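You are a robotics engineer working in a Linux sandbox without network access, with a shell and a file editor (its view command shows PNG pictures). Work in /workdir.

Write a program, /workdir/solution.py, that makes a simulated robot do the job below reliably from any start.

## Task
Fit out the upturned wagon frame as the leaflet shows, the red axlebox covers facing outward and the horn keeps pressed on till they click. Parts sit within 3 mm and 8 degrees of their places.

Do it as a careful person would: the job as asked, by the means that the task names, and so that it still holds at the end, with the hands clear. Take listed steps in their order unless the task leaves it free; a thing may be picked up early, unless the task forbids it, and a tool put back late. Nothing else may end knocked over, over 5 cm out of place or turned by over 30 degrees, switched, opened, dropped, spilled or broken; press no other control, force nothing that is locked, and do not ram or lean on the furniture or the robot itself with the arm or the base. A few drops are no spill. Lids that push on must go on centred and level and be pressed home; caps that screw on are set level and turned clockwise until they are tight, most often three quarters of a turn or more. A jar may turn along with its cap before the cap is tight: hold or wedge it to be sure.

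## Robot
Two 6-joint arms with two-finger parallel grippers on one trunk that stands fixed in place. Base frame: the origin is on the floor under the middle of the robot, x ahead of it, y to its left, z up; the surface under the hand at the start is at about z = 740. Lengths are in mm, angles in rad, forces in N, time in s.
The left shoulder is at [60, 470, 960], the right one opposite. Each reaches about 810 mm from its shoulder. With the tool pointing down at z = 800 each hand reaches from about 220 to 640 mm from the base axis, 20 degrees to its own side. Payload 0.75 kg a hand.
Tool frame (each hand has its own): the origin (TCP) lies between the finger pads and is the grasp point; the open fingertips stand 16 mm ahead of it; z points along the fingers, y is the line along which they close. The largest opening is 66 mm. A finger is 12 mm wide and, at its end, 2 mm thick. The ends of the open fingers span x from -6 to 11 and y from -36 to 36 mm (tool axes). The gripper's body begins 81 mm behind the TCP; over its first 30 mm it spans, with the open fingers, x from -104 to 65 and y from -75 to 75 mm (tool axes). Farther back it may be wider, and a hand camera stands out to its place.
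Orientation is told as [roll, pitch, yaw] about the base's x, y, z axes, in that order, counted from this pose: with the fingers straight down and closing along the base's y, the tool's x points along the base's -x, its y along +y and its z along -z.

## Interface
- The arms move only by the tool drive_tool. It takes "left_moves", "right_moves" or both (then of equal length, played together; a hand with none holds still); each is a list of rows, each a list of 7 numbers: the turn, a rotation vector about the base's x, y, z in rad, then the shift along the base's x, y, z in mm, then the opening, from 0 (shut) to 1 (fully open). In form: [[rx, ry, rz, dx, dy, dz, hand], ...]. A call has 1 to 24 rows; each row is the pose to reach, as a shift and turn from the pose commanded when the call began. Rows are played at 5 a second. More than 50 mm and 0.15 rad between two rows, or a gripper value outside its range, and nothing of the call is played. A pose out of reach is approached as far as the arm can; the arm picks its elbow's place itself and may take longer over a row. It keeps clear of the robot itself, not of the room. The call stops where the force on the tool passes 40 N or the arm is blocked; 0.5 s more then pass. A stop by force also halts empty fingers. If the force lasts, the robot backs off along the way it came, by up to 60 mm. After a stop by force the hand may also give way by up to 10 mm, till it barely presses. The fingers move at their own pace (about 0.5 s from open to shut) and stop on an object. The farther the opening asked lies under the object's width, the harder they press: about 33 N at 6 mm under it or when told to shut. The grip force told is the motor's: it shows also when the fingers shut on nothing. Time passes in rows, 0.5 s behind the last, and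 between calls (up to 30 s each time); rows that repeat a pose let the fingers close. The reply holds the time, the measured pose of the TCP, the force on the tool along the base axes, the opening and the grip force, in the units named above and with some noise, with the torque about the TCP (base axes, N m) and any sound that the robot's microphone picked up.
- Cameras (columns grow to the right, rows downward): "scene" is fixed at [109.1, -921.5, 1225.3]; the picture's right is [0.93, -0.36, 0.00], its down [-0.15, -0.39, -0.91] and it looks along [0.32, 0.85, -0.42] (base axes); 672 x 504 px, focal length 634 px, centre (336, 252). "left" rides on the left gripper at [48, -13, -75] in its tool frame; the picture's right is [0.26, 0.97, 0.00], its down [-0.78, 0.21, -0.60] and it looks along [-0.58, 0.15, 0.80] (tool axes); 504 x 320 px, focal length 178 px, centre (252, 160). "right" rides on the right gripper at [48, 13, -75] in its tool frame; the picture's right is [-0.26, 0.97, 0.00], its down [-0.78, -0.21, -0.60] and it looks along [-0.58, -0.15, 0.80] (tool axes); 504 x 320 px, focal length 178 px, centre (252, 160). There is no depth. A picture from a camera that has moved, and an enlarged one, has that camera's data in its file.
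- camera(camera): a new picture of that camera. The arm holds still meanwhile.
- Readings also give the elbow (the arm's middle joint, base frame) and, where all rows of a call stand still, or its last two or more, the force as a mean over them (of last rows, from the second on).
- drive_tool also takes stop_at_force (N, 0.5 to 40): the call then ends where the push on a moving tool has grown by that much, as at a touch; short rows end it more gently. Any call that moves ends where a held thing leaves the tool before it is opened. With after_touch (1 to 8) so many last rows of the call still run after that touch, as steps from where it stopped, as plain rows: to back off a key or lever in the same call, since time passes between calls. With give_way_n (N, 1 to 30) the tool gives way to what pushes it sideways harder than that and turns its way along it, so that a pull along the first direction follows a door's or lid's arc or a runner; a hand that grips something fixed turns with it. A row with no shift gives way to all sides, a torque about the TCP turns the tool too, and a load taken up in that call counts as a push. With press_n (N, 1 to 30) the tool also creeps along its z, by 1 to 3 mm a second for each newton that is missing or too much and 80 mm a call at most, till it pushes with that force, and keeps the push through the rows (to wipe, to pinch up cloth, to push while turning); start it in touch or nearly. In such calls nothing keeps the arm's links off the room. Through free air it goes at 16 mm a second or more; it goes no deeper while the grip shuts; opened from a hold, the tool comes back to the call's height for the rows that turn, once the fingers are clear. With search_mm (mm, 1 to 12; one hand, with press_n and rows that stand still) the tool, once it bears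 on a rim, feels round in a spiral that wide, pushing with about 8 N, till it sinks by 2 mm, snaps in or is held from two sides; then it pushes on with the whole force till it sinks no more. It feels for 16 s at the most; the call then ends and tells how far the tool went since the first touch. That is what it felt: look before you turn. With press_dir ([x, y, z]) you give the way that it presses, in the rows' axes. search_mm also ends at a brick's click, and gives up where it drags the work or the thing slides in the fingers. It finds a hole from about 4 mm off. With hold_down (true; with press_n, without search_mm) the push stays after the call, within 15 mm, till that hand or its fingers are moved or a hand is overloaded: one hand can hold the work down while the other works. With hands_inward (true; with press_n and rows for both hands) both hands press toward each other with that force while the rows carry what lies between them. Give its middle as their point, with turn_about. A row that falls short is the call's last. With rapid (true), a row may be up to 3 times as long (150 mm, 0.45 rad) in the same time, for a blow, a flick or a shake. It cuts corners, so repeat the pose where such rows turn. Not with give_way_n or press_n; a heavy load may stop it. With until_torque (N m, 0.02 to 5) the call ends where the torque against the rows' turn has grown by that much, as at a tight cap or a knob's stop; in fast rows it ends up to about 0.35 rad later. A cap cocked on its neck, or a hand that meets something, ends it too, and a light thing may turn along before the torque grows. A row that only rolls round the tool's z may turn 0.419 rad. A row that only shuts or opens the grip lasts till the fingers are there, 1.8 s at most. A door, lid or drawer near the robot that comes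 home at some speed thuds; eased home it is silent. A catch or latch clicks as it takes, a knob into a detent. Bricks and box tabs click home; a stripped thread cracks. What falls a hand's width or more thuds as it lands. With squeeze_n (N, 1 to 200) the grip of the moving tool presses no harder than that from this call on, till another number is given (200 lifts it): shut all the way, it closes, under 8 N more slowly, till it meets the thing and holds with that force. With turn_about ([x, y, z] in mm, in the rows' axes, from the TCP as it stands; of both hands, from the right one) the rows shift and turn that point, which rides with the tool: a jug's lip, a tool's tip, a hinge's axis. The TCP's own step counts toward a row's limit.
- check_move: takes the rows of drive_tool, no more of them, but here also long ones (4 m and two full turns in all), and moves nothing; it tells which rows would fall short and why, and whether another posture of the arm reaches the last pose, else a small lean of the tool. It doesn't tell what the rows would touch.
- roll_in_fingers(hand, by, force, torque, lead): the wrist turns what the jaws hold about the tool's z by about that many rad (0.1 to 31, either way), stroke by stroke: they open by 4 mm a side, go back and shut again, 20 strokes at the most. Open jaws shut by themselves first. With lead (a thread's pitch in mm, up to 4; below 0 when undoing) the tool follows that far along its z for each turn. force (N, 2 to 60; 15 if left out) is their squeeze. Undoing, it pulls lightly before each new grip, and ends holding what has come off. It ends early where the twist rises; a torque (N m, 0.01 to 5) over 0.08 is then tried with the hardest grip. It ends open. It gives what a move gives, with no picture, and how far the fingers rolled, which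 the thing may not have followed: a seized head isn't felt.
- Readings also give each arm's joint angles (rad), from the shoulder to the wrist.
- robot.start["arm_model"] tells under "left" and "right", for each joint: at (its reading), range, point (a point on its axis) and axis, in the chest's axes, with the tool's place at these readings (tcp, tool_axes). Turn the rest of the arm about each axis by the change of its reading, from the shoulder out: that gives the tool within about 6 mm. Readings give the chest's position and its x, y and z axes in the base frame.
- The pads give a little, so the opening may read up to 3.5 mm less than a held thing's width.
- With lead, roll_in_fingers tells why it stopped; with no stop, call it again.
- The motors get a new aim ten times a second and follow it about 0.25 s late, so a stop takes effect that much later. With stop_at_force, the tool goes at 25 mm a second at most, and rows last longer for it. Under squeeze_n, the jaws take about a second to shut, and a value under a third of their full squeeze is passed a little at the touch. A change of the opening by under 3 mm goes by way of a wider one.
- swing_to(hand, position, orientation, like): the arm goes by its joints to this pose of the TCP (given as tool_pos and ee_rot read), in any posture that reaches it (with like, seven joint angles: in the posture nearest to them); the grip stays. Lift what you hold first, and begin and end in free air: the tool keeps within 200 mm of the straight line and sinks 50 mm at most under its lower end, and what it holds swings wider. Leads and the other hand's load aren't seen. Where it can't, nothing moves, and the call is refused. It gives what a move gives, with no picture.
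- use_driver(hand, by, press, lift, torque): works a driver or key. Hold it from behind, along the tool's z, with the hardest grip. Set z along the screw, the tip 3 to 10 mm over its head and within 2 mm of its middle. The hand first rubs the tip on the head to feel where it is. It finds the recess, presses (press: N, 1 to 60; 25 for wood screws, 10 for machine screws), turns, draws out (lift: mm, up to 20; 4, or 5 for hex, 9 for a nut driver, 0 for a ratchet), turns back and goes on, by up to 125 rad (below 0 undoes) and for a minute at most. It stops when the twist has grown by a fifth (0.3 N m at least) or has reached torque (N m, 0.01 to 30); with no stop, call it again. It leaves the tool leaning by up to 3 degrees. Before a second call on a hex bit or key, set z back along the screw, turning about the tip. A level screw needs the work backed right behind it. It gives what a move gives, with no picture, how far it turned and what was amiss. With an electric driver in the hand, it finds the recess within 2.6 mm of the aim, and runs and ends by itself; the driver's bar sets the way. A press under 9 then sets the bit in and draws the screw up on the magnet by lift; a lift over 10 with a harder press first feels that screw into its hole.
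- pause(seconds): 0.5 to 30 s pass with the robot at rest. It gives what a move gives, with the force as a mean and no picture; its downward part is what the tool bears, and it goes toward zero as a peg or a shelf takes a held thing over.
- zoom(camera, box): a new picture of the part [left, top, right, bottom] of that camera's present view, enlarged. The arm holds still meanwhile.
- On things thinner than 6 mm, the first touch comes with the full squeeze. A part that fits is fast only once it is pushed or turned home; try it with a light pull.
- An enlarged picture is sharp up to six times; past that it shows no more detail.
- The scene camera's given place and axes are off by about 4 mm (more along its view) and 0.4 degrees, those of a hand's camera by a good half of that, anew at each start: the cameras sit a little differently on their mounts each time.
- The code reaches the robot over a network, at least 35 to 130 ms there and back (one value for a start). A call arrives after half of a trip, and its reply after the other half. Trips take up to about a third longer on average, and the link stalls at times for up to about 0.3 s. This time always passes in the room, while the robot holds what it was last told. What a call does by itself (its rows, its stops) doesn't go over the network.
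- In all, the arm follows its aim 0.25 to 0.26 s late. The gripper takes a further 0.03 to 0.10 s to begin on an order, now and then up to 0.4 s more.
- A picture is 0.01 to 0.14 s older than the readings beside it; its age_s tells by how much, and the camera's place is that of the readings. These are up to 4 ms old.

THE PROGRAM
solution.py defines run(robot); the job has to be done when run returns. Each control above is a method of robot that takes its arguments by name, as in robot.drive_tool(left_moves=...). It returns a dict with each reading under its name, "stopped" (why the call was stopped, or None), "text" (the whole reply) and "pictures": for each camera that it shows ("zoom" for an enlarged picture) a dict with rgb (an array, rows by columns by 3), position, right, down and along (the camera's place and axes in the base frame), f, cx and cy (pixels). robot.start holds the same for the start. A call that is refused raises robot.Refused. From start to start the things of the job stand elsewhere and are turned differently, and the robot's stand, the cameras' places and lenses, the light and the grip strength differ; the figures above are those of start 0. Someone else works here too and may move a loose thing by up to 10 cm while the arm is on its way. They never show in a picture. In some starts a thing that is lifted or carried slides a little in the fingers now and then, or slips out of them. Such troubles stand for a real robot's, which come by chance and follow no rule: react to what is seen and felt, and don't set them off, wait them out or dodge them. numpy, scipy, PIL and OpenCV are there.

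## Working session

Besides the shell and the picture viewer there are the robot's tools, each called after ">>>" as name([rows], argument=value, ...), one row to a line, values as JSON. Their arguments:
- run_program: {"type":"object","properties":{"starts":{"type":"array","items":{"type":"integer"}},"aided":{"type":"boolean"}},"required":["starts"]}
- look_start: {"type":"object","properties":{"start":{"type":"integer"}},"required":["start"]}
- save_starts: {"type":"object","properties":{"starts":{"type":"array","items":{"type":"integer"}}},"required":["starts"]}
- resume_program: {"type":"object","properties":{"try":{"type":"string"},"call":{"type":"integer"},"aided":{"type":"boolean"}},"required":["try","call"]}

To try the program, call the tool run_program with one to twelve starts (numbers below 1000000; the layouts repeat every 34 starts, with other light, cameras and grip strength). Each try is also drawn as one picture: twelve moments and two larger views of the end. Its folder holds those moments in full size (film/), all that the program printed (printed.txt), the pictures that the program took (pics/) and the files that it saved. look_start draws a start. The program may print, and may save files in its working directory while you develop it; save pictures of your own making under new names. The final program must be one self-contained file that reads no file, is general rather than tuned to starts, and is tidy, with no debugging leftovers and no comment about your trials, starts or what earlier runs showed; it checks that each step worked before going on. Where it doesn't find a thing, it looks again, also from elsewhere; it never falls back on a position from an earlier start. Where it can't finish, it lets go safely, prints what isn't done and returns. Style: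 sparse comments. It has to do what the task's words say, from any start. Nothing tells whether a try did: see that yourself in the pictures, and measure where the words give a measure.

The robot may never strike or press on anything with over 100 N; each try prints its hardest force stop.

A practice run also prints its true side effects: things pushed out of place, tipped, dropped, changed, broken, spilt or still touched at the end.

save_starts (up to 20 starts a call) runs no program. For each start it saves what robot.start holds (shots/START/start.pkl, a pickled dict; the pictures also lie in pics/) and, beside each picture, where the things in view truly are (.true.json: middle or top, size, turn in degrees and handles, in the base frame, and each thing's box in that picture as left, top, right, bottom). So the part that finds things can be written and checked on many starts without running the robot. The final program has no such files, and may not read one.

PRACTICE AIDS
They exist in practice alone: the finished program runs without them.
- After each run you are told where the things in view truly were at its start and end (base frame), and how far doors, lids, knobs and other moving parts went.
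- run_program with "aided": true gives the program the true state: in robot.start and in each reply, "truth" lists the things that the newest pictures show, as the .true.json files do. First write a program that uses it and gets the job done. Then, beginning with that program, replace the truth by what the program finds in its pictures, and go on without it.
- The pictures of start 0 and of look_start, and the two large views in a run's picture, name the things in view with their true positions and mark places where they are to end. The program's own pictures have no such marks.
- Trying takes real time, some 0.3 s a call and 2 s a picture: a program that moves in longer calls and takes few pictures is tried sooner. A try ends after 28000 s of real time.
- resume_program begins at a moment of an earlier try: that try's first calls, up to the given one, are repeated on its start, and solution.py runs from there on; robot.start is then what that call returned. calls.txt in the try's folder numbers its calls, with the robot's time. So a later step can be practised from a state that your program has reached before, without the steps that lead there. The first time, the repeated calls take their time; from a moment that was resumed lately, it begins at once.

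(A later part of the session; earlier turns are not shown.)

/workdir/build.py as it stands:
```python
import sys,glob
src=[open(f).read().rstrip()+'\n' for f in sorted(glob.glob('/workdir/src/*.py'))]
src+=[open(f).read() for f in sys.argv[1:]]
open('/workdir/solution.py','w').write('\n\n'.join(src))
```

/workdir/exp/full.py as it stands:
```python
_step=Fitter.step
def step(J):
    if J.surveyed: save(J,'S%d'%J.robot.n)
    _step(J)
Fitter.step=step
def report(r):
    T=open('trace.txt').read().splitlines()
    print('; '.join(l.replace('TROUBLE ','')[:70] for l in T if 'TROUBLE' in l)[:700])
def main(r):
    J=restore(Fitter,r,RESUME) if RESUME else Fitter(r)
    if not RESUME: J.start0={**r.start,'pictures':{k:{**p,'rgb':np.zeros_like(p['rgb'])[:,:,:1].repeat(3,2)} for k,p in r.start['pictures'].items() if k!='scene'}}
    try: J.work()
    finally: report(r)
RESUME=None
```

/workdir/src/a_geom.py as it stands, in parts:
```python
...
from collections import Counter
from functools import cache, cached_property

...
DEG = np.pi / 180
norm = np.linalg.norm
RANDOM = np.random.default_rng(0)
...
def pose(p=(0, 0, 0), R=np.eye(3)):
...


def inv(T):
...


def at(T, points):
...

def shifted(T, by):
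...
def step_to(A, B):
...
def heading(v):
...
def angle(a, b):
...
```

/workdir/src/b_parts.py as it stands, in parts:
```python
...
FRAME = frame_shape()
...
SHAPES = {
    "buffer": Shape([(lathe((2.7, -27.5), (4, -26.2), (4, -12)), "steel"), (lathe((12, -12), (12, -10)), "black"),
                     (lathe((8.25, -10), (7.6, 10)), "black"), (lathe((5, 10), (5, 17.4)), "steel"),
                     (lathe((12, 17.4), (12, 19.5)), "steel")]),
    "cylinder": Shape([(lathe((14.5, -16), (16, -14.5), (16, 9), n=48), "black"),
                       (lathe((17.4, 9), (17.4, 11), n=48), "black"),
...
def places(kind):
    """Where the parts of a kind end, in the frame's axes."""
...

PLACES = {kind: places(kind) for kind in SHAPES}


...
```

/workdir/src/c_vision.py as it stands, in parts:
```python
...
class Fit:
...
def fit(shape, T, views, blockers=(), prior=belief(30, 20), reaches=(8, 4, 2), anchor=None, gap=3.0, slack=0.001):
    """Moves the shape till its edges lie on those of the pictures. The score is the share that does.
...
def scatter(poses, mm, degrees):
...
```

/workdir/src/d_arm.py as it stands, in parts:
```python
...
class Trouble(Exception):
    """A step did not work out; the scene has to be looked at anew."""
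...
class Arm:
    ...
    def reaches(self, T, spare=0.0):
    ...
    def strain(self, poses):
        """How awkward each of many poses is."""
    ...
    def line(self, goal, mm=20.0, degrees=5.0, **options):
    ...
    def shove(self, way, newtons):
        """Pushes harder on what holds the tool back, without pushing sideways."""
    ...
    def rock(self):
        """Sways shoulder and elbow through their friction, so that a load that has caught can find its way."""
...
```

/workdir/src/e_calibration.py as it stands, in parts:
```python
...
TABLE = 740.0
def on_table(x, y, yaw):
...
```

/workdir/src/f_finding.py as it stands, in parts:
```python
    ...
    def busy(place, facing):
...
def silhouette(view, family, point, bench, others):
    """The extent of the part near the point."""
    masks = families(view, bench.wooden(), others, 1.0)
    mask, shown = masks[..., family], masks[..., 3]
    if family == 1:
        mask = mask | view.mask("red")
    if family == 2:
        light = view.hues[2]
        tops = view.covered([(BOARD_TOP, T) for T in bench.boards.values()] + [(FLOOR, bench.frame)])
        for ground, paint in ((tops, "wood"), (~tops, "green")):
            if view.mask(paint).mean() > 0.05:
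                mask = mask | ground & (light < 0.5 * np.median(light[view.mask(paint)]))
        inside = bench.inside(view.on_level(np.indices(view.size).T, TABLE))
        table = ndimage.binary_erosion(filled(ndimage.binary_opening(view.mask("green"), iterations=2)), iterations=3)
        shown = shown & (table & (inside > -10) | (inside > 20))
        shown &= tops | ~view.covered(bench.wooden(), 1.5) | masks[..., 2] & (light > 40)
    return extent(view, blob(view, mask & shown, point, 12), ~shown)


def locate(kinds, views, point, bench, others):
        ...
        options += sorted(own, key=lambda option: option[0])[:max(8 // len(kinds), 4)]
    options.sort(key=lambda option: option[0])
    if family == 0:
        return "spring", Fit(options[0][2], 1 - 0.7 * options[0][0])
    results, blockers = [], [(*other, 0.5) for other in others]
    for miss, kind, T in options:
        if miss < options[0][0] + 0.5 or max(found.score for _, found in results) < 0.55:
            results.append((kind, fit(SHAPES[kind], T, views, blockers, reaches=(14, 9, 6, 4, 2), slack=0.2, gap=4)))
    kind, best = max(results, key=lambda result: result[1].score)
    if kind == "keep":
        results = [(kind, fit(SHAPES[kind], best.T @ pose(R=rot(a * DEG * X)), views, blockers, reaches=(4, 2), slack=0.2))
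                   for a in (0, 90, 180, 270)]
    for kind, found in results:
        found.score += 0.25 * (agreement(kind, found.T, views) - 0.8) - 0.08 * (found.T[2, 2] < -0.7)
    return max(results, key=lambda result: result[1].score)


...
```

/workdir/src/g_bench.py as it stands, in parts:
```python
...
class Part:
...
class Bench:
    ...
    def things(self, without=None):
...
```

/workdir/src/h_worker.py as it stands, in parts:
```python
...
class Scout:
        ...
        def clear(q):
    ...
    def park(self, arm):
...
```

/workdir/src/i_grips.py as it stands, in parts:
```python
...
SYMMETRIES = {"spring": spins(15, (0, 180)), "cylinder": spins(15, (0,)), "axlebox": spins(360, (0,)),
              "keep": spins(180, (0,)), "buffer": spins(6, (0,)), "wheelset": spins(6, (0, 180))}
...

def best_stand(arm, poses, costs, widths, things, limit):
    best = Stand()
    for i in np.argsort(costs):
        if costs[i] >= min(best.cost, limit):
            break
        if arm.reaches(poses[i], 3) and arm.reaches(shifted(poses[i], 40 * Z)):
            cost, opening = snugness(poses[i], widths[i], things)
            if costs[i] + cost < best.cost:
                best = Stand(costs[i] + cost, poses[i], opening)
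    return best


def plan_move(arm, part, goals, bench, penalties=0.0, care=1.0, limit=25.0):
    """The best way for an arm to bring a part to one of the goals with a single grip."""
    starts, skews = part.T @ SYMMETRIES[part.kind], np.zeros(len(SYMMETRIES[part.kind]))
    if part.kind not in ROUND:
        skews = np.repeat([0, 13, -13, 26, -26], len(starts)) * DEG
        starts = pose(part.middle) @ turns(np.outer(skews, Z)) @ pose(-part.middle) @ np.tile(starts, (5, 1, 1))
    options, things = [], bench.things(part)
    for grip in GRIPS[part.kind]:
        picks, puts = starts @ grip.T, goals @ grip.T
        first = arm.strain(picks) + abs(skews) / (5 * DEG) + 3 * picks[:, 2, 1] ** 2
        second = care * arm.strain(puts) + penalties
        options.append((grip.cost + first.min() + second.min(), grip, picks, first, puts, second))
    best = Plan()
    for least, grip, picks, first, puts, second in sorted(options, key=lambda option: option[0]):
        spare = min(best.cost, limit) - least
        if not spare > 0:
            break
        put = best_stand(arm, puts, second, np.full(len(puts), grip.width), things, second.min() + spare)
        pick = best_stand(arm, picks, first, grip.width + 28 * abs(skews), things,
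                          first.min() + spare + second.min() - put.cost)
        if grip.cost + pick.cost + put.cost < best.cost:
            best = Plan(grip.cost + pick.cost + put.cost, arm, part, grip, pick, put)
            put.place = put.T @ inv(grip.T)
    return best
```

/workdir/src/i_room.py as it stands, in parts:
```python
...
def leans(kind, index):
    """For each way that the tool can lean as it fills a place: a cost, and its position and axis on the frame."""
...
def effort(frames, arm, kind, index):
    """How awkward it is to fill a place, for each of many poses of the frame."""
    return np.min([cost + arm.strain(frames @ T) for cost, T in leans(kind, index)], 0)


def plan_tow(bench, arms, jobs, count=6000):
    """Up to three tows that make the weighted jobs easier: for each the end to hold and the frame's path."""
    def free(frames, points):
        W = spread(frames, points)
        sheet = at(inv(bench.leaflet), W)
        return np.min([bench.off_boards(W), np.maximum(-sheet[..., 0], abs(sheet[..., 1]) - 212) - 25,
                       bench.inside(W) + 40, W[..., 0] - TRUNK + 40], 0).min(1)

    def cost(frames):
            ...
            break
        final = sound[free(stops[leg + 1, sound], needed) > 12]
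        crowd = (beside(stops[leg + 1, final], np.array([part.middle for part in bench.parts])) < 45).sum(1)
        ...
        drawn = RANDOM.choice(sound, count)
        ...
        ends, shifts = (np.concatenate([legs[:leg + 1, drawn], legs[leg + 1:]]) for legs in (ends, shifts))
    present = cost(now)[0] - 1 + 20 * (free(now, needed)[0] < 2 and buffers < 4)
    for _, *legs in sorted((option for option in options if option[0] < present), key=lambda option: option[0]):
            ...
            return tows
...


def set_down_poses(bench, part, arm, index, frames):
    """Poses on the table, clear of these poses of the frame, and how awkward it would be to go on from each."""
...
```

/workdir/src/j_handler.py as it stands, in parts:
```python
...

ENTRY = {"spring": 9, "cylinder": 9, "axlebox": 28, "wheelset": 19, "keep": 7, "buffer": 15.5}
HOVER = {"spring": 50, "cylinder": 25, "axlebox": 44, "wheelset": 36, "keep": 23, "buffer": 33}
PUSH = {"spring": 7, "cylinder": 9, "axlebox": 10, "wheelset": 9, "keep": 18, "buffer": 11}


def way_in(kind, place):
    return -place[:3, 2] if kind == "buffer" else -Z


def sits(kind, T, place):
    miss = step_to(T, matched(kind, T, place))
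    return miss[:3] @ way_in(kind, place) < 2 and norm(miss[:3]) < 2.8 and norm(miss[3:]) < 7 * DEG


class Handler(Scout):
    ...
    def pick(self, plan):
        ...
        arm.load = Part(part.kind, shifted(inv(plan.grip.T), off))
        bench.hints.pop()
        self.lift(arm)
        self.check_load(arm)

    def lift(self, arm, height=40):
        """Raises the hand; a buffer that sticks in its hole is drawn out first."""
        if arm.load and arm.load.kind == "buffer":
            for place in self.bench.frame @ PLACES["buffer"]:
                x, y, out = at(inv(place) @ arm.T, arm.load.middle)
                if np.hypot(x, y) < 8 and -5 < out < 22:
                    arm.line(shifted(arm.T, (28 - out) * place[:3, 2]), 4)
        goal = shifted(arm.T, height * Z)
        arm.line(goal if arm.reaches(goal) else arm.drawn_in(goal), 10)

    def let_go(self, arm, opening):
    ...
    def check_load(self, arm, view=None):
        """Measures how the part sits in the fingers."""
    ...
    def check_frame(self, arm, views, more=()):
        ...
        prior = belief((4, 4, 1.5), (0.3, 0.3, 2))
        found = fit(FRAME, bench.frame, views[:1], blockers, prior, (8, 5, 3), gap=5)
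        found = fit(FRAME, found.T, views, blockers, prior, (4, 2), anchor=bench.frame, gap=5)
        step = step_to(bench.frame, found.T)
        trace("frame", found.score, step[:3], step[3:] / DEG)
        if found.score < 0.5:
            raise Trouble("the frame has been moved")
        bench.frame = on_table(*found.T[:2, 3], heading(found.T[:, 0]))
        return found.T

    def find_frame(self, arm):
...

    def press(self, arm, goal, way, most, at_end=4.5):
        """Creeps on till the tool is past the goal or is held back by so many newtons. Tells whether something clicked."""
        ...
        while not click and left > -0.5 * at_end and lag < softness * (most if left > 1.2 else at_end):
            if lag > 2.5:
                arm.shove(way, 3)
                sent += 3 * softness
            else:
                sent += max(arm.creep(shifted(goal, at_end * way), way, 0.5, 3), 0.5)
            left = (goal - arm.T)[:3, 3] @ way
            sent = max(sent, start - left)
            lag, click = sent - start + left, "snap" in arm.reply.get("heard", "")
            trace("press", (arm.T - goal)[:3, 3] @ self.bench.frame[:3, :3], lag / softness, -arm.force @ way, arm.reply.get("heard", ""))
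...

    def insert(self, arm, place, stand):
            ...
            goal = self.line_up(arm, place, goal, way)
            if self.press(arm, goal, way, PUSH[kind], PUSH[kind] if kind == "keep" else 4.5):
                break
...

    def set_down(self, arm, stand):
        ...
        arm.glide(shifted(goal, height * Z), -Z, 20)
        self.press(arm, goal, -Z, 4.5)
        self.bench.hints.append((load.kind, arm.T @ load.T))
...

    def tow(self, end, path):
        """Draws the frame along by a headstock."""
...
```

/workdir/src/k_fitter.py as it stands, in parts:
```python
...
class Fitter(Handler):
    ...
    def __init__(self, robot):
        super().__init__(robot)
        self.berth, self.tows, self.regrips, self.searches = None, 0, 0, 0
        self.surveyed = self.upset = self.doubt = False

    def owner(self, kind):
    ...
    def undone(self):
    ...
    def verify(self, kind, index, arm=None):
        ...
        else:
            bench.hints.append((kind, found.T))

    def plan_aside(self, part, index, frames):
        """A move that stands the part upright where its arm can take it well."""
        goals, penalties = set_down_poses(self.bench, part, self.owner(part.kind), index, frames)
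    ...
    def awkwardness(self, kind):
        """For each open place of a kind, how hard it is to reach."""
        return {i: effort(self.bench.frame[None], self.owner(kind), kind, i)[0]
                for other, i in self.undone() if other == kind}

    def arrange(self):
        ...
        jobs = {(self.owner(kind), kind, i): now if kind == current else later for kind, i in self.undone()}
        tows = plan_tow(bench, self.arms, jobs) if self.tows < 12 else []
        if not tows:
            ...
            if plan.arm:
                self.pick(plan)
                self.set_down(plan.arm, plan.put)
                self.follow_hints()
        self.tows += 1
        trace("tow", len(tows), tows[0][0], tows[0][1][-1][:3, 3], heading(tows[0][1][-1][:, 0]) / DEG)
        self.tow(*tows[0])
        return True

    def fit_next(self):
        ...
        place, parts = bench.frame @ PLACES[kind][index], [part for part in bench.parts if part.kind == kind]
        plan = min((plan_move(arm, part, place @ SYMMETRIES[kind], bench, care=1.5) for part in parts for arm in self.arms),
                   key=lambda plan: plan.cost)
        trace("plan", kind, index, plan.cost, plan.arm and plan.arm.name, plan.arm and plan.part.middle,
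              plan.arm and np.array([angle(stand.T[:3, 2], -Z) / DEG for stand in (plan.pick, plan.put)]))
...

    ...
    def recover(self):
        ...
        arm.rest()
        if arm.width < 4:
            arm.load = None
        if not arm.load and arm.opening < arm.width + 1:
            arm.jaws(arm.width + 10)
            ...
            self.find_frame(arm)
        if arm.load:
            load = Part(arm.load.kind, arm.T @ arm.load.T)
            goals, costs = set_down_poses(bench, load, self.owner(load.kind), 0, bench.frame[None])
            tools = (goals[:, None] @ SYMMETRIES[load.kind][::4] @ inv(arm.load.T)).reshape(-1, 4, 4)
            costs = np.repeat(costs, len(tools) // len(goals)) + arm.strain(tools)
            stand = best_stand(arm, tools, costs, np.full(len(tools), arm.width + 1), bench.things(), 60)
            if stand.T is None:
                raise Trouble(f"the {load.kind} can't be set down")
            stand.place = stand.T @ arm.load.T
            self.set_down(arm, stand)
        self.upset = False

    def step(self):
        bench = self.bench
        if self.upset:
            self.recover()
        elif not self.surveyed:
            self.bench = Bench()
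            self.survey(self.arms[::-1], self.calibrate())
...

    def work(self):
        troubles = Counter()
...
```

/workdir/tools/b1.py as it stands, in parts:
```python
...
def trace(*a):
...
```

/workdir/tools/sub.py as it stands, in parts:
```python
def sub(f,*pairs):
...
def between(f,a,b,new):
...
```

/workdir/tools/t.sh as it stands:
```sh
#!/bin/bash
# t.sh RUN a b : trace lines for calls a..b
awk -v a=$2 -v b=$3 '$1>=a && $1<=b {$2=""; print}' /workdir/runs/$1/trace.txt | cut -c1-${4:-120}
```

View /workdir/tmp/a.png

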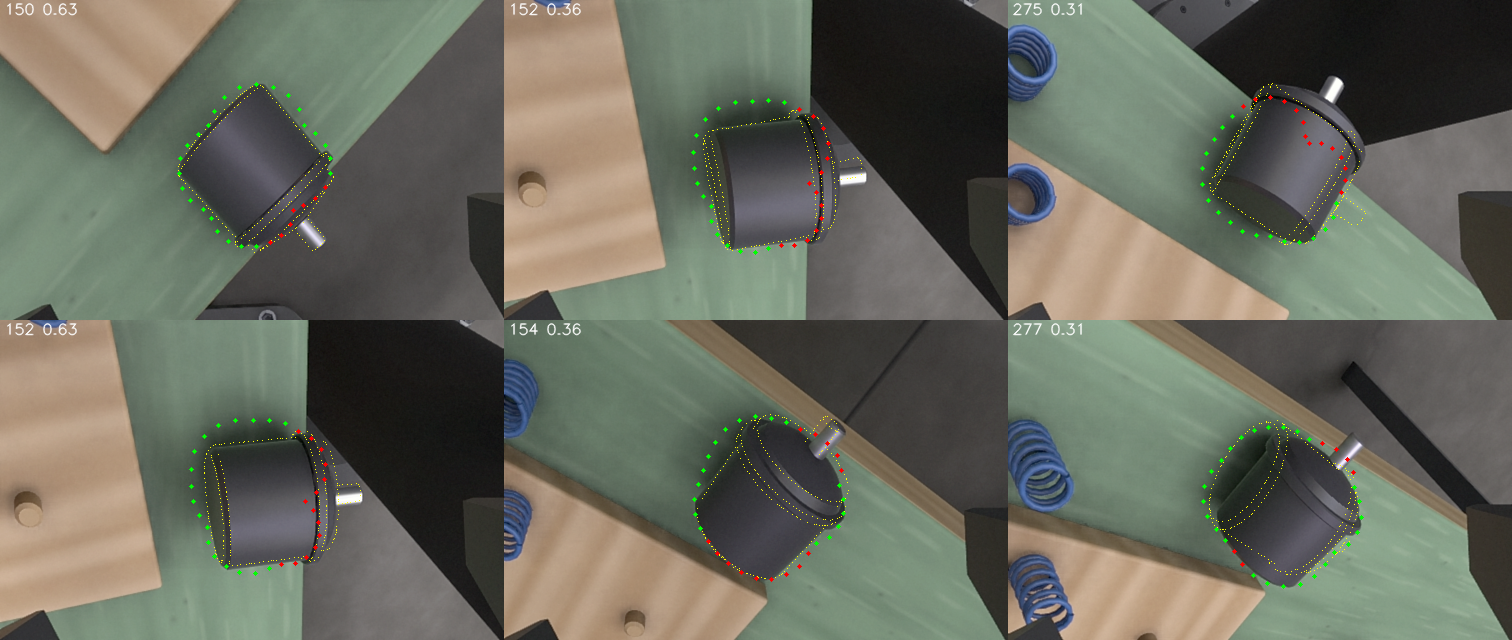

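```bash
cd /workdir && export OMP_NUM_THREADS=1 && cat > tmp/ed.py <<'E'
exec(open('/workdir/tools/sub.py').read())
sub('f_finding.py',('''    kind, best = max(results, key=lambda result: result[1].score)
    if kind == "keep":''','''    for _ in range(10):
        kind, best = max(results, key=lambda result: result[1].score)
        if best.score > 0.68:
            break
        T = scatter(best.T[None], 1.2, 4)[0]
        results.append((kind, fit(SHAPES[kind], T, views, blockers, reaches=(9, 6, 4, 2), slack=0.4, gap=4)))
    if kind == "keep":'''),('light < 0.5 * np.median','light < 0.45 * np.median'))
sub('j_handler.py',('''ENTRY = {"spring": 9, "cylinder": 9, "axlebox": 28, "wheelset": 19, "keep": 7, "buffer": 15.5}
HOVER = {"spring": 50, "cylinder": 25, "axlebox": 44, "wheelset": 36, "keep": 23, "buffer": 33}
PUSH = {"spring": 7, "cylinder": 9, "axlebox": 10, "wheelset": 9, "keep": 18, "buffer": 11}


def way_in(kind, place):
    return -place[:3, 2] if kind == "buffer" else -Z


''',''),
('''        bench.hints.pop()
        self.lift(arm)
        self.check_load(arm)
''','''        self.lift(arm)
        if arm.width < plan.grip.width - 5:
            raise Trouble(f"the {part.kind} has slipped")
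        bench.hints.pop()
        self.check_load(arm)
'''),
('''            for place in self.bench.frame @ PLACES["buffer"]:
                x, y, out = at(inv(place) @ arm.T, arm.load.middle)
                if np.hypot(x, y) < 8 and -5 < out < 22:
                    arm.line(shifted(arm.T, (28 - out) * place[:3, 2]), 4)
''','''            T = arm.T @ arm.load.T
            for place in self.bench.frame @ PLACES["buffer"]:
                if norm((T - place)[:3, 3]) < 20 and angle(T[:3, 2], place[:3, 2]) < 25 * DEG:
                    arm.line(shifted(arm.T, 28 * place[:3, 2]), 4)
'''),
('''        found = fit(FRAME, bench.frame, views[:1], blockers, prior, (8, 5, 3), gap=5)
        found = fit(FRAME, found.T, views, blockers, prior, (4, 2), anchor=bench.frame, gap=5)
        step = step_to(bench.frame, found.T)
        trace("frame", found.score, step[:3], step[3:] / DEG)
        if found.score < 0.5:
            raise Trouble("the frame has been moved")
        bench.frame = on_table(*found.T[:2, 3], heading(found.T[:, 0]))
        return found.T
''','''        best = Fit(bench.frame)
        for start in [bench.frame, *scatter(np.array([bench.frame] * 10), (5, 5, 0), (0, 0, 1.5))]:
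            found = fit(FRAME, start, views[:1], blockers, prior, (8, 5, 3), gap=5)
            found = fit(FRAME, found.T, views, blockers, prior, (4, 2), anchor=start, gap=5)
            best = max(best, found, key=lambda f: f.score)
            if best.score > 0.66:
                break
        step = step_to(bench.frame, best.T)
        trace("frame", best.score, step[:3], step[3:] / DEG)
        if best.score < 0.55:
            raise Trouble("the frame has been moved")
        bench.frame = on_table(*best.T[:2, 3], heading(best.T[:, 0]))
        return best.T
'''),
('''    def press(self, arm, goal, way, most, at_end=4.5):''','''    def press(self, arm, goal, way, most, at_end=3.0):'''),
('''            if lag > 2.5:
                arm.shove(way, 3)
                sent += 3 * softness
''','''            if lag > 2.5:
                more = min(3, 4 / softness)
                arm.shove(way, more)
                sent += more * softness
                if left > 2 and most > at_end:
                    arm.rock()
                    goal = shifted(arm.T, way * ((goal - arm.T)[:3, 3] @ way))
'''),
('PUSH[kind] if kind == "keep" else 4.5','PUSH[kind] if kind == "keep" else 3'),
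('self.press(arm, goal, -Z, 4.5)','self.press(arm, goal, -Z, 4, 4)'),
)
sub('b_parts.py',('''PLACES = {kind: places(kind) for kind in SHAPES}
''','''def way_in(kind, place):
    return -place[:3, 2] if kind == "buffer" else -Z


PLACES = {kind: places(kind) for kind in SHAPES}
ENTRY = {"spring": 9, "cylinder": 9, "axlebox": 28, "wheelset": 19, "keep": 7, "buffer": 15.5}
HOVER = {"spring": 64, "cylinder": 25, "axlebox": 44, "wheelset": 36, "keep": 23, "buffer": 33}
PUSH = {"spring": 8, "cylinder": 10, "axlebox": 11, "wheelset": 10, "keep": 18, "buffer": 8}  # N
'''))
sub('i_grips.py',
('def best_stand(arm, poses, costs, widths, things, limit):','def best_stand(arm, poses, costs, widths, things, limit, approach=0 * Z):'),
('if arm.reaches(poses[i], 3) and arm.reaches(shifted(poses[i], 40 * Z)):','if arm.reaches(poses[i], 3) and all(arm.reaches(shifted(poses[i], by)) for by in (40 * Z, approach)):'),
('care=1.0, limit=25.0):','care=1.0, limit=25.0, approach=0 * Z):'),
('things, second.min() + spare)','things, second.min() + spare, approach)'))
sub('i_room.py',
('''    return np.min([cost + arm.strain(frames @ T) for cost, T in leans(kind, index)], 0)
''','''    way, stops = way_in(kind, PLACES[kind][index]), (0, HOVER[kind] + 10) if kind == "buffer" else (0,)
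    return np.min([cost + np.max([arm.strain(frames @ shifted(T, -back * way)) for back in stops], 0)
                   for cost, T in leans(kind, index)], 0)
'''))
sub('k_fitter.py',
('''        self.berth, self.tows, self.regrips, self.searches = None, 0, 0, 0
''','''        self.berth, self.tows, self.regrips, self.searches, self.attempts = None, 0, 0, 0, Counter()
'''),
('''        return {i: effort(self.bench.frame[None], self.owner(kind), kind, i)[0]
''','''        return {i: effort(self.bench.frame[None], self.owner(kind), kind, i)[0] + 3 * max(self.attempts[kind, i] - 1, 0)
'''),
('''        tows = plan_tow(bench, self.arms, jobs) if''','''        urge = 2 * max(0, *(self.attempts[job] - 1 for job in self.undone()))
        tows = plan_tow(bench, self.arms, jobs, urge) if'''),
('''        self.tow(*tows[0])
''','''        self.tow(*tows[0])
        self.attempts.clear()
'''),
('''        plan = min((plan_move(arm, part, place @ SYMMETRIES[kind], bench, care=1.5) for part in parts for arm in self.arms),
                   key=lambda plan: plan.cost)
''','''        whims = self.attempts[kind, index] * RANDOM.uniform(0, 2, len(SYMMETRIES[kind]))
        plan = min((plan_move(arm, part, place @ SYMMETRIES[kind], bench, whims, 1.5, 25, -(HOVER[kind] + 8) * way_in(kind, place))
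                    for part in parts for arm in self.arms), key=lambda plan: plan.cost)
'''),
('''        self.pick(plan)
        self.insert(''','''        self.pick(plan)
        self.attempts[kind, index] += 1
        self.insert('''),
('''            bench.hints.append((kind, found.T))

''','''            bench.hints.append((kind, found.T))
        raise Trouble(f"a {kind} doesn't sit in its place")

'''),
('''        if arm.width < 4:
            arm.load = None
''','''        if arm.load and arm.width < 4:
            bench.hints.append((arm.load.kind, arm.T @ arm.load.T))
            arm.load = None
'''))
sub('i_room.py',('def plan_tow(bench, arms, jobs, count=6000):','def plan_tow(bench, arms, jobs, urge, count=6000):'),('cost(now)[0] - 1 + 20','cost(now)[0] + urge - 1 + 20'))
between('k_fitter.py','''        if arm.load:
            load = Part(''','    def step(self):','''        if arm.load:
            self.get_rid(arm)
        self.upset = False

    def get_rid(self, arm):
        """Sets the load down wherever its present grip allows."""
        bench, load = self.bench, Part(arm.load.kind, arm.T @ arm.load.T)
        goals, costs = set_down_poses(bench, load, self.owner(load.kind), 0, bench.frame[None])
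        tools = (goals[:, None] @ SYMMETRIES[load.kind][::4] @ inv(arm.load.T)).reshape(-1, 4, 4)
        costs = np.repeat(costs, len(tools) // len(goals)) + arm.strain(tools)
        for drop in (0, 2, 5, 10):
            stand = best_stand(arm, pose(drop * Z) @ tools, costs, np.full(len(tools), arm.width + 1), bench.things(), costs.min() + 6)
            if stand.T is not None:
                stand.place = stand.T @ arm.load.T
                return self.set_down(arm, stand)
        raise Trouble(f"the {load.kind} can't be set down")

''')
between('k_fitter.py','    def work(self):',None,'''    def knock_off(self, arm):
        """Leaves the hand empty and out of the way."""
        for _ in range(3):
            try:
                if arm.load:
                    self.get_rid(arm)
                return self.park(arm)
            except (Trouble, self.robot.Refused):
                with suppress(Trouble, self.robot.Refused):
                    if arm.T[2, 3] < TABLE + 90:
                        self.let_go(arm, arm.width + 10)

    def work(self):
        troubles = Counter()
        while (self.undone() or self.doubt or self.upset) and troubles[self.surveyed, len(self.undone())] < 10:
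            try:
                self.step()
            except (Trouble, self.robot.Refused) as trouble:
                trace("TROUBLE", trouble)
                troubles[self.surveyed, len(self.undone())] += 1
                self.upset, self.searches = True, min(self.searches, 1)
                self.doubt |= not self.busy.synced and self.busy.width > 4
        for arm in sorted(self.arms, key=lambda arm: arm is not self.busy):
            self.knock_off(arm)
        left = Counter(kind for kind, _ in self.undone())
        print("Not fitted: " + ", ".join(f"{count} x {kind}" for kind, count in left.items()) if left else "All parts are fitted.")
''')
sub('a_geom.py',('from functools','from contextlib import suppress\nfrom functools'))
E
python tmp/ed.py && cat tools/b1.py && python tools/b1.py 029_start4/S362 2>&1 | tail -22 | cut -c1-110
```

```text
exec(open('/workdir/tools/off.py').read())
ims=[]
class Sim(Fitter):
    def tow(s,end,path): s.bench.frame=path[-1]; s.Fs.append(path[-1])
    def pick(s,plan): s.bench.parts.remove(plan.part); s.kind=plan.part.kind; plan.arm.jaws=lambda *a:0
    def set_down(s,arm,st): s.bench.add(s.kind,st.place); s.M.append(st.place[:3,3])
    def insert(s,*a): pass
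    def verify(s,kind,i,arm=None): s.bench.fitted.add((kind,i))
def trace(*a):
  if a[0]!='plan' or a[3]>3: print(' '.join('%.1f'%x if isinstance(x,float) else str(x.round().astype(int)[:2]) if isinstance(x,np.ndarray) else str(x) for x in a),end='; ')
for fn in sys.argv[1:]:
    J=load(fn,Sim); J.Fs=[]; J.surveyed=True; J.M=[]; B0=copy.copy(J.bench); B0.parts=list(B0.parts); t=time.time()
    try:
        for _ in range(60):
            if J.undone() and J.regrips<3: J.step()
    except Trouble as e: print('TROUBLE',e)
    print('\n==',fn,'%.0fs'%(time.time()-t),len(J.undone()))
    ims.append(plan_view(B0,J.Fs,J.M,fn))
grid('a.png',ims,2)
tow 1 1 [446  16] 47.1; plan buffer 3 3.7 left [353 237] [ 0 36]; tow 2 -1 [474  -7] 60.7; tow 1 1 [390 -39] 8
== 029_start4/S362 30s 0
```

```bash
cd /workdir && python build.py exp/log.py exp/full.py && python -m pyflakes solution.py 2>/dev/null | head
```

```text
(no output)
```

>>> run_program(starts=[0,4,9,15,8,10], aided=true)

```text
start 0: the program ran to its end; ended at 3647 s after 2736 calls; force stops 0; side effects: none; picture: runs/031_start0/film.png
truly, at the start (base frame, mm): wagon frame middle [494.0, 9.0, 774.0], turned -84.0 degrees; axle spring middle [599.0, -257.0, 746.0], turned -92.0 degrees; axlebox middle [296.0, -80.0, 750.0], turned -4.0 degrees; buffer middle [304.0, 349.0, 762.0], turned 3.0 degrees; axle spring middle [377.0, -80.0, 749.0], turned 61.0 degrees; axlebox middle [355.0, -281.0, 760.0], turned 38.0 degrees; buffer middle [309.0, 254.0, 762.0], turned 3.0 degrees; axle spring middle [588.0, -313.0, 749.0], turned 28.0 degrees; axlebox middle [460.0, -325.0, 760.0], turned -105.0 degrees; buffer middle [361.0, 367.0, 762.0], turned -177.0 degrees; axle spring middle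 [540.0, -432.0, 759.0], turned -112.0 degrees; axlebox middle [307.0, -153.0, 750.0], turned 61.0 degrees; buffer middle [366.0, 272.0, 762.0], turned -177.0 degrees; wheelset middle [487.0, 367.0, 781.0], turned -87.0 degrees; wheelset middle [493.0, 267.0, 781.0], turned -87.0 degrees; brake cylinder middle [460.0, -221.0, 771.0], turned 65.0 degrees
truly, at the end (base frame, mm): wagon frame middle [354.0, -45.0, 774.0], turned -89.0 degrees; axlebox middle [420.0, 21.0, 790.0], turned 91.0 degrees; buffer middle [401.0, -180.0, 759.0], turned -172.0 degrees; axlebox middle [286.0, 18.0, 790.0], turned -89.0 degrees; buffer middle [396.0, 92.0, 759.0], turned 174.0 degrees; axlebox middle [288.0, -112.0, 790.0], turned -89.0 degrees; buffer middle [308.0, 90.0, 759.0], turned -158.0 degrees; axlebox middle [423.0, -109.0, 790.0], turned 91.0 degrees; buffer middle [313.0, -181.0, 759.0], turned 161.0 degrees; wheelset middle [353.0, 19.0, 792.0], turned -89.0 degrees; wheelset middle [354.0, -110.0, 792.0], turned 91.0 degrees; brake cylinder middle [354.0, -45.0, 767.0], turned 102.0 degrees; horn keep middle [421.0, -109.0, 807.0], turned -89.0 degrees; horn keep middle [289.0, -111.0, 807.0], turned -88.0 degrees; horn keep middle [419.0, 21.0, 807.0], turned 91.0 degrees; horn keep middle [287.0, 19.0, 807.0], turned 91.0 degrees
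All parts are fitted.
817 1113s something holds the right hand back; 868 1190s something holds the right hand back; 921 1272s something holds the right hand back; 971 1340s the spring is not seen in the fingers; 1020 1413s something holds the right hand back; 1065 1479s something holds the right hand back; 1159 1601s the spring is not seen in the fingers; 1312 1811s something holds the right hand back; 1374 1898s the spring is not seen in the fingers; 1441 1982s the spring is not seen in the fingers; 1480 2040s the spring is not seen in the fingers; 1522 2102s the spring is not seen in the fingers; 1592 2191s the spring is not seen in the fingers; 1685 2323s the spring is not seen in the fingers; 1757 2431s the s
cpu 228

start 4: the program ran to its end; ended at 3668 s after 2698 calls; force stops 1, the hardest at 52 N; side effects: none; picture: runs/031_start4/film.png
truly, at the start (base frame, mm): wagon frame middle [512.0, -19.0, 774.0], turned -91.0 degrees; axle spring middle [642.0, -250.0, 749.0], turned 167.0 degrees; axlebox middle [372.0, -391.0, 760.0], turned 46.0 degrees; buffer middle [341.0, 330.0, 762.0], turned 11.0 degrees; axle spring middle [567.0, -381.0, 759.0], turned 120.0 degrees; axlebox middle [470.0, -371.0, 760.0], turned -13.0 degrees; buffer middle [358.0, 237.0, 762.0], turned 11.0 degrees; axle spring middle [404.0, -138.0, 749.0], turned -161.0 degrees; axlebox middle [506.0, -203.0, 756.0], turned 62.0 degrees; buffer middle [395.0, 355.0, 762.0], turned -169.0 degrees; axle spring middle [319.0, -389.0, 746.0], turned -88.0 degrees; axlebox middle [331.0, -286.0, 760.0], turned -80.0 degrees; buffer middle [413.0, 262.0, 762.0], turned -169.0 degrees; wheelset middle [520.0, 372.0, 781.0], turned -79.0 degrees; wheelset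 middle [539.0, 274.0, 781.0], turned -79.0 degrees; brake cylinder middle [359.0, -197.0, 765.0], turned -108.0 degrees
truly, at the end (base frame, mm): wagon frame middle [404.0, -48.0, 774.0], turned -87.0 degrees; axlebox middle [333.0, 13.0, 790.0], turned -87.0 degrees; buffer middle [353.0, 85.0, 759.0], turned 162.0 degrees; axlebox middle [475.0, -110.0, 790.0], turned 93.0 degrees; buffer middle [367.0, -186.0, 759.0], turned -157.0 degrees; axlebox middle [340.0, -117.0, 790.0], turned -87.0 degrees; buffer middle [455.0, -181.0, 759.0], turned 24.0 degrees; axlebox middle [468.0, 20.0, 790.0], turned 93.0 degrees; buffer middle [441.0, 89.0, 759.0], turned -3.0 degrees; wheelset middle [406.0, -114.0, 792.0], turned -87.0 degrees; wheelset middle [400.0, 16.0, 792.0], turned -87.0 degrees; brake cylinder middle [405.0, -48.0, 767.0], turned 154.0 degrees; horn keep middle [473.0, -110.0, 807.0], turned -87.0 degrees; horn keep middle [342.0, -117.0, 807.0], turned -87.0 degrees; horn keep middle [467.0, 20.0, 807.0], turned 93.0 degrees; horn keep middle [335.0, 13.0, 807.0], turned 93.0 degrees
All parts are fitted.
704 953s something holds the right hand back; 815 1101s the spring is not seen in the fingers; 884 1196s the spring is not seen in the fingers; 924 1254s the spring is not seen in the fingers; 969 1321s something holds the right hand back; 1060 1442s the spring is not seen in the fingers; 1261 1727s the spring can't be lined up; 1313 1798s the spring is not seen in the fingers; 1362 1874s right arm: stopped in row 4 (right hand): the force on the ; 1530 2116s the spring is not seen in the fingers; 1584 2201s something holds the right hand back; 1645 2279s the spring is not seen in the fingers; 1712 2370s the spring is not seen in the fingers;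 1796 2485s the spring is not seen in the fingers;
cpu 209

start 9: the program ran to its end; ended at 2461 s after 1871 calls; force stops 2, the hardest at 40 N; side effects: none; picture: runs/031_start9/film.png
truly, at the start (base frame, mm): wagon frame middle [454.0, -66.0, 774.0], turned -85.0 degrees; axle spring middle [523.0, -253.0, 749.0], turned -1.0 degrees; axlebox middle [370.0, -495.0, 750.0], turned 1.0 degrees; buffer middle [403.0, 329.0, 762.0], turned 0.0 degrees; axle spring middle [572.0, -371.0, 759.0], turned 169.0 degrees; axlebox middle [613.0, -238.0, 750.0], turned -114.0 degrees; buffer middle [404.0, 234.0, 762.0], turned 0.0 degrees; axle spring middle [459.0, -334.0, 759.0], turned 148.0 degrees; axlebox middle [743.0, -314.0, 750.0], turned 136.0 degrees; buffer middle [461.0, 344.0, 762.0], turned -180.0 degrees; axle spring middle [385.0, -359.0, 759.0], turned -126.0 degrees; axlebox middle [674.0, -227.0, 750.0], turned 74.0 degrees; buffer middle [462.0, 249.0, 762.0], turned -180.0 degrees; wheelset middle [588.0, 338.0, 781.0], turned -90.0 degrees; wheelset middle [588.0, 238.0, 781.0], turned -90.0 degrees; brake cylinder middle [624.0, -453.0, 771.0], turned 103.0 degrees
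truly, at the end (base frame, mm): wagon frame middle [441.0, -72.0, 774.0], turned -95.0 degrees; buffer middle [385.0, -203.0, 759.0], turned -165.0 degrees; axlebox middle [367.0, -131.0, 790.0], turned -95.0 degrees; buffer middle [409.0, 67.0, 759.0], turned -164.0 degrees; axlebox middle [501.0, -143.0, 790.0], turned 85.0 degrees; buffer middle [496.0, 59.0, 759.0], turned -26.0 degrees; wheelset middle [825.0, 348.0, 772.0], turned -165.0 degrees; wheelset middle [588.0, 238.0, 781.0], turned -90.0 degrees; brake cylinder middle [441.0, -72.0, 767.0], turned 154.0 degrees; horn keep middle [637.0, -291.0, 756.0], turned 161.0 degrees; horn keep middle [649.0, -354.0, 756.0], turned 163.0 degrees; horn keep middle [370.0, -296.0, 752.0], turned 121.0 degrees; horn keep middle [495.0, -535.0, 746.0], turned 98.0 degrees; axlebox board middle [531.0, -374.0, 748.0], turned -90.0 degrees; wheel board middle [523.0, 287.0, 747.0], turned -90.0 degrees
Not fitted: 2 x wheelset, 4 x keep
346 435s the frame can't be gripped; 837 1103s something holds the right hand back; 992 1306s something holds the right hand back; 1095 1445s the spring is not seen in the fingers; 1161 1539s the spring is not seen in the fingers; 1359 1810s the spring can't be lined up; 1801 2355s the wheelset can't be lined up; 1803 2359s left arm: stopped in row 5 (left hand): the force on the to; 1806 2363s left arm: stopped in row 7 (left hand): the force on the to; 1815 2377s the wagon frame is not to be seen; 1822 2387s the wagon frame is not to be seen; 1829 2397s the wagon frame is not to be seen; 1836 2408s the wagon frame is not to be seen; 1843 2417s the wagon frame is not to be seen; 1850 2427s 
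cpu 175

start 15: the program ran to its end; ended at 1098 s after 862 calls; force stops 0; side effects: wg brake is still touched; picture: runs/031_start15/film.png
truly, at the start (base frame, mm): wagon frame middle [477.0, 121.0, 774.0], turned 178.0 degrees; axle spring middle [314.0, -258.0, 749.0], turned 149.0 degrees; axlebox middle [366.0, -80.0, 750.0], turned 143.0 degrees; buffer middle [365.0, 413.0, 762.0], turned -1.0 degrees; axle spring middle [342.0, -248.0, 759.0], turned 116.0 degrees; axlebox middle [469.0, -276.0, 760.0], turned 171.0 degrees; buffer middle [363.0, 318.0, 762.0], turned -1.0 degrees; axle spring middle [653.0, -200.0, 749.0], turned -152.0 degrees; axlebox middle [414.0, -25.0, 750.0], turned -161.0 degrees; buffer middle [423.0, 426.0, 762.0], turned 179.0 degrees; axle spring middle [598.0, -384.0, 759.0], turned -120.0 degrees; axlebox middle [478.0, -83.0, 750.0], turned -134.0 degrees; buffer middle [422.0, 331.0, 762.0], turned 179.0 degrees; wheelset middle [550.0, 417.0, 781.0], turned -91.0 degrees; wheelset middle [548.0, 317.0, 781.0], turned -91.0 degrees; brake cylinder middle [291.0, -189.0, 757.0], turned -88.0 degrees
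truly, at the end (base frame, mm): wagon frame middle [447.0, -14.0, 774.0], turned -163.0 degrees; axle spring middle [314.0, -258.0, 749.0], turned 149.0 degrees; axlebox middle [384.0, -420.0, 750.0], turned -90.0 degrees; buffer middle [332.0, -97.0, 759.0], turned 128.0 degrees; axle spring middle [342.0, -248.0, 759.0], turned 116.0 degrees; axlebox middle [469.0, -276.0, 760.0], turned 171.0 degrees; buffer middle [563.0, 68.0, 759.0], turned 87.0 degrees; axle spring middle [653.0, -200.0, 749.0], turned -152.0 degrees; axlebox middle [386.0, -321.0, 760.0], turned 120.0 degrees; buffer middle [305.0, -13.0, 759.0], turned -52.0 degrees; axle spring middle [598.0, -384.0, 759.0], turned -120.0 degrees; axlebox middle [485.0, -420.0, 750.0], turned -90.0 degrees; buffer middle [589.0, -16.0, 759.0], turned -93.0 degrees; wheelset middle [550.0, 417.0, 781.0], turned -91.0 degrees; wheelset middle [548.0, 317.0, 781.0], turned -91.0 degrees; brake cylinder middle [395.0, -71.0, 929.0], turned -5.0 degrees
Not fitted: 1 x cylinder, 4 x spring, 4 x axlebox, 2 x wheelset, 4 x keep
833 1052s the cylinder doesn't go in; 838 1063s the cylinder can't be set down; 841 1068s the cylinder can't be set down; 844 1072s the cylinder can't be set down; 847 1076s the cylinder can't be set down; 850 1080s the cylinder can't be set down; 853 1085s the cylinder can't be set down; 856 1089s the cylinder can't be set down; 859 1094s the cylinder can't be set down; 862 1098s the cylinder can't be set down
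cpu 168

start 8: the simulator could not run this start; take another

start 10: the program ran to its end; ended at 2148 s after 1529 calls; force stops 1, the hardest at 42 N; side effects: none; picture: runs/031_start10/film.png
truly, at the start (base frame, mm): wagon frame middle [539.0, 16.0, 774.0], turned -92.0 degrees; axle spring middle [310.0, -128.0, 749.0], turned 45.0 degrees; axlebox middle [530.0, -194.0, 753.0], turned -150.0 degrees; buffer middle [362.0, 404.0, 762.0], turned -5.0 degrees; axle spring middle [554.0, -309.0, 759.0], turned 102.0 degrees; axlebox middle [341.0, -56.0, 750.0], turned 166.0 degrees; buffer middle [354.0, 310.0, 762.0], turned -5.0 degrees; axle spring middle [452.0, -398.0, 759.0], turned -1.0 degrees; axlebox middle [433.0, -189.0, 750.0], turned 119.0 degrees; buffer middle [421.0, 414.0, 762.0], turned 175.0 degrees; axle spring middle [350.0, -236.0, 759.0], turned 66.0 degrees; axlebox middle [298.0, -292.0, 750.0], turned -9.0 degrees; buffer middle [413.0, 319.0, 762.0], turned 175.0 degrees; wheelset middle [547.0, 396.0, 781.0], turned -95.0 degrees; wheelset middle [538.0, 297.0, 781.0], turned -95.0 degrees; brake cylinder middle [617.0, -173.0, 761.0], turned 93.0 degrees
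truly, at the end (base frame, mm): wagon frame middle [403.0, -42.0, 774.0], turned -88.0 degrees; axle spring middle [383.0, -379.0, 759.0], turned -87.0 degrees; axlebox middle [530.0, -194.0, 753.0], turned -150.0 degrees; buffer middle [452.0, -175.0, 759.0], turned -18.0 degrees; axle spring middle [471.0, -105.0, 771.0], turned -177.0 degrees; axlebox middle [464.0, -319.0, 760.0], turned -89.0 degrees; buffer middle [354.0, 92.0, 759.0], turned 161.0 degrees; axle spring middle [466.0, 26.0, 771.0], turned 151.0 degrees; axlebox middle [524.0, -379.0, 760.0], turned -90.0 degrees; buffer middle [442.0, 95.0, 759.0], turned -4.0 degrees; axle spring middle [335.0, 21.0, 771.0], turned -159.0 degrees; axlebox middle [298.0, -292.0, 750.0], turned -9.0 degrees; buffer middle [364.0, -178.0, 759.0], turned 23.0 degrees; wheelset middle [547.0, 396.0, 781.0], turned -95.0 degrees; wheelset middle [538.0, 297.0, 781.0], turned -95.0 degrees; brake cylinder middle [403.0, -42.0, 767.0], turned 165.0 degrees
Not fitted: 1 x spring, 4 x axlebox, 2 x wheelset, 4 x keep
760 1047s something holds the right hand back; 829 1148s something holds the right hand back; 942 1296s the spring is not seen in the fingers; 990 1365s right arm: stopped in row 3 (right hand): the force on the t; 1069 1472s the spring is not seen in the fingers; 1140 1570s the spring is not seen in the fingers; 1219 1687s the spring is not seen in the fingers; 1273 1771s the spring is not seen in the fingers; 1327 1853s something holds the right hand back; 1386 1930s the spring is not seen in the fingers; 1467 2051s the spring is not seen in the fingers; 1513 2119s something holds the right hand back
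cpu 164
```

```bash
cd /workdir; tools/t.sh 031_start0 790 820; tools/t.sh 031_start0 940 972; tools/t.sh 031_start10 905 992;  for s in 0 4; do grep TROUBLE runs/031_start$s/trace.txt | tail -n +15 | cut -c1-80; done
```

```text
794  frame 0.80 [0.0 -0.3 1.2] [0.2 0.2 0.0]
794  verify cylinder 0 0.67 [0.3 -0.9 1.5] [0.6 0.4 -0.0]
794  saved S794
794  plan spring 1 1.16 right [542.6 -429.1 758.8] [17.7 18.0]
796  before pick spring 0.95 [1.2 -0.8 -0.4] -0.47
801  glided [-0.4 0.8 0.1] 440.61
804  at pick [-1.0 -1.3 0.7] [-0.1 0.4 0.2]
805  width 10.40 11.50 32.70
807  in hand 0.08 [0.5 -0.1 0.1] [0.1 -0.6 0.1]
811  frame 0.82 [-0.6 -0.1 1.0] [0.2 0.3 0.0]
811  in hand 0.97 [0.4 -0.0 0.0] [-0.1 1.4 -0.0]
817  TROUBLE something holds the right hand back
817  saved S817
943  inspect spring 0.73 [418.9 -400.7 758.7] 179.14
943  saved S943
943  plan spring 0 0.12 right [418.9 -400.7 758.8] [8.1 9.0]
945  before pick spring 0.96 [-0.2 0.4 -0.1] -0.12
950  glided [-0.6 0.3 0.4] 346.68
953  at pick [-1.0 -0.2 0.2] [0.2 0.2 0.4]
954  width 10.40 11.50 32.60
956  in hand 0.97 [-0.6 -0.0 -0.3] [-0.0 1.8 0.0]
959  frame 0.87 [-0.8 0.2 0.7] [0.1 0.2 0.1]
959  in hand 0.60 [0.2 -0.0 -0.1] [-0.4 0.3 0.1]
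969  glided [0.2 0.6 -0.6] 503.93
971  frame 0.83 [0.1 0.3 0.8] [0.1 0.3 0.0]
971  in hand 0.34 [0.2 -0.0 0.1] [-0.1 -1.0 0.0]
971  TROUBLE the spring is not seen in the fingers
971  saved S971
906  in hand 0.97 [0.8 -0.0 0.4] [-0.3 -2.3 -0.0]
910  frame 0.83 [0.2 0.3 0.5] [0.1 0.3 -0.1]
910  in hand 0.78 [0.2 -0.0 0.0] [-0.6 -0.1 -0.0]
920  glided [-0.6 0.4 -0.5] 472.79
922  frame 0.76 [0.2 0.1 0.2] [0.1 0.3 -0.0]
922  in hand 0.75 [0.3 -0.1 0.1] [-0.1 -0.5 0.0]
922  lined up [-0.9 1.2 -10.6] [0.5 -0.4 -0.0]
932  glided [0.5 -0.2 0.0] 474.30
934  frame 0.75 [0.2 0.1 0.3] [0.1 0.4 -0.0]
934  in hand 0.77 [-0.2 -0.1 -0.1] [-0.2 0.7 -0.0]
934  lined up [0.2 -0.1 -11.0] [0.5 0.8 0.0]
935  press [-0.1 0.2 8.2] 0.32 5.20
936  press [-0.2 0.5 6.0] 1.63 3.80
937  press [0.6 -0.2 2.8] 1.41 4.30
938  press [0.7 -0.3 0.6] 2.76 8.30
939  press [0.7 -0.2 0.6] 7.76 11.10
942  frame 0.77 [-0.2 -0.1 -0.1] [0.1 0.4 0.0]
942  in hand 0.23 [1.0 -0.1 0.2] [-0.2 -0.9 -0.0]
942  TROUBLE the spring is not seen in the fingers
942  saved S942
946  find frame 0.78 793 [0.2 0.0 0.8] [0.1 0.1 -0.1]
948  in hand 0.97 [-0.3 0.1 0.0] [0.1 -0.0 -0.0]
954  glided [0.4 -0.5 0.1] 342.73
955  press [0.3 -0.0 1.9] 0.00 4.50
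956  press [0.3 -0.1 0.3] 2.32 8.30
957  press [0.4 0.1 -0.2] 6.43 16.80
960  saved S960
965  inspect spring 0.84 [379.1 -381.4 760.0] 178.67
965  saved S965
965  plan spring 1 0.01 right [379.1 -381.4 758.8] [1.3 0.0]
967  before pick spring 0.96 [0.5 0.6 1.2] 1.24
972  glided [-0.4 -0.1 0.5] 336.02
975  at pick [-1.0 0.2 -0.3] [0.2 0.3 0.1]
976  width 10.80 11.50 22.20
978  in hand 0.97 [-0.2 -0.1 -0.1] [-0.4 -0.6 -0.0]
982  frame 0.83 [-0.3 0.1 0.4] [0.1 0.2 0.1]
982  in hand 0.93 [-0.0 -0.0 -0.0] [-0.3 0.2 -0.0]
990  TROUBLE right arm: stopped in row 3 (right hand): the force on the tool passed its limit at 42 N (the readings are 
990  saved S990
1757 2431s TROUBLE the spring is not seen in the fingers
2470 3322s TROUBLE the keep doesn't go in
2606 3473s TROUBLE the keep doesn't go in
1995 2755s TROUBLE the spring can't be lined up
2081 2869s TROUBLE the spring is not seen in the fingers
```

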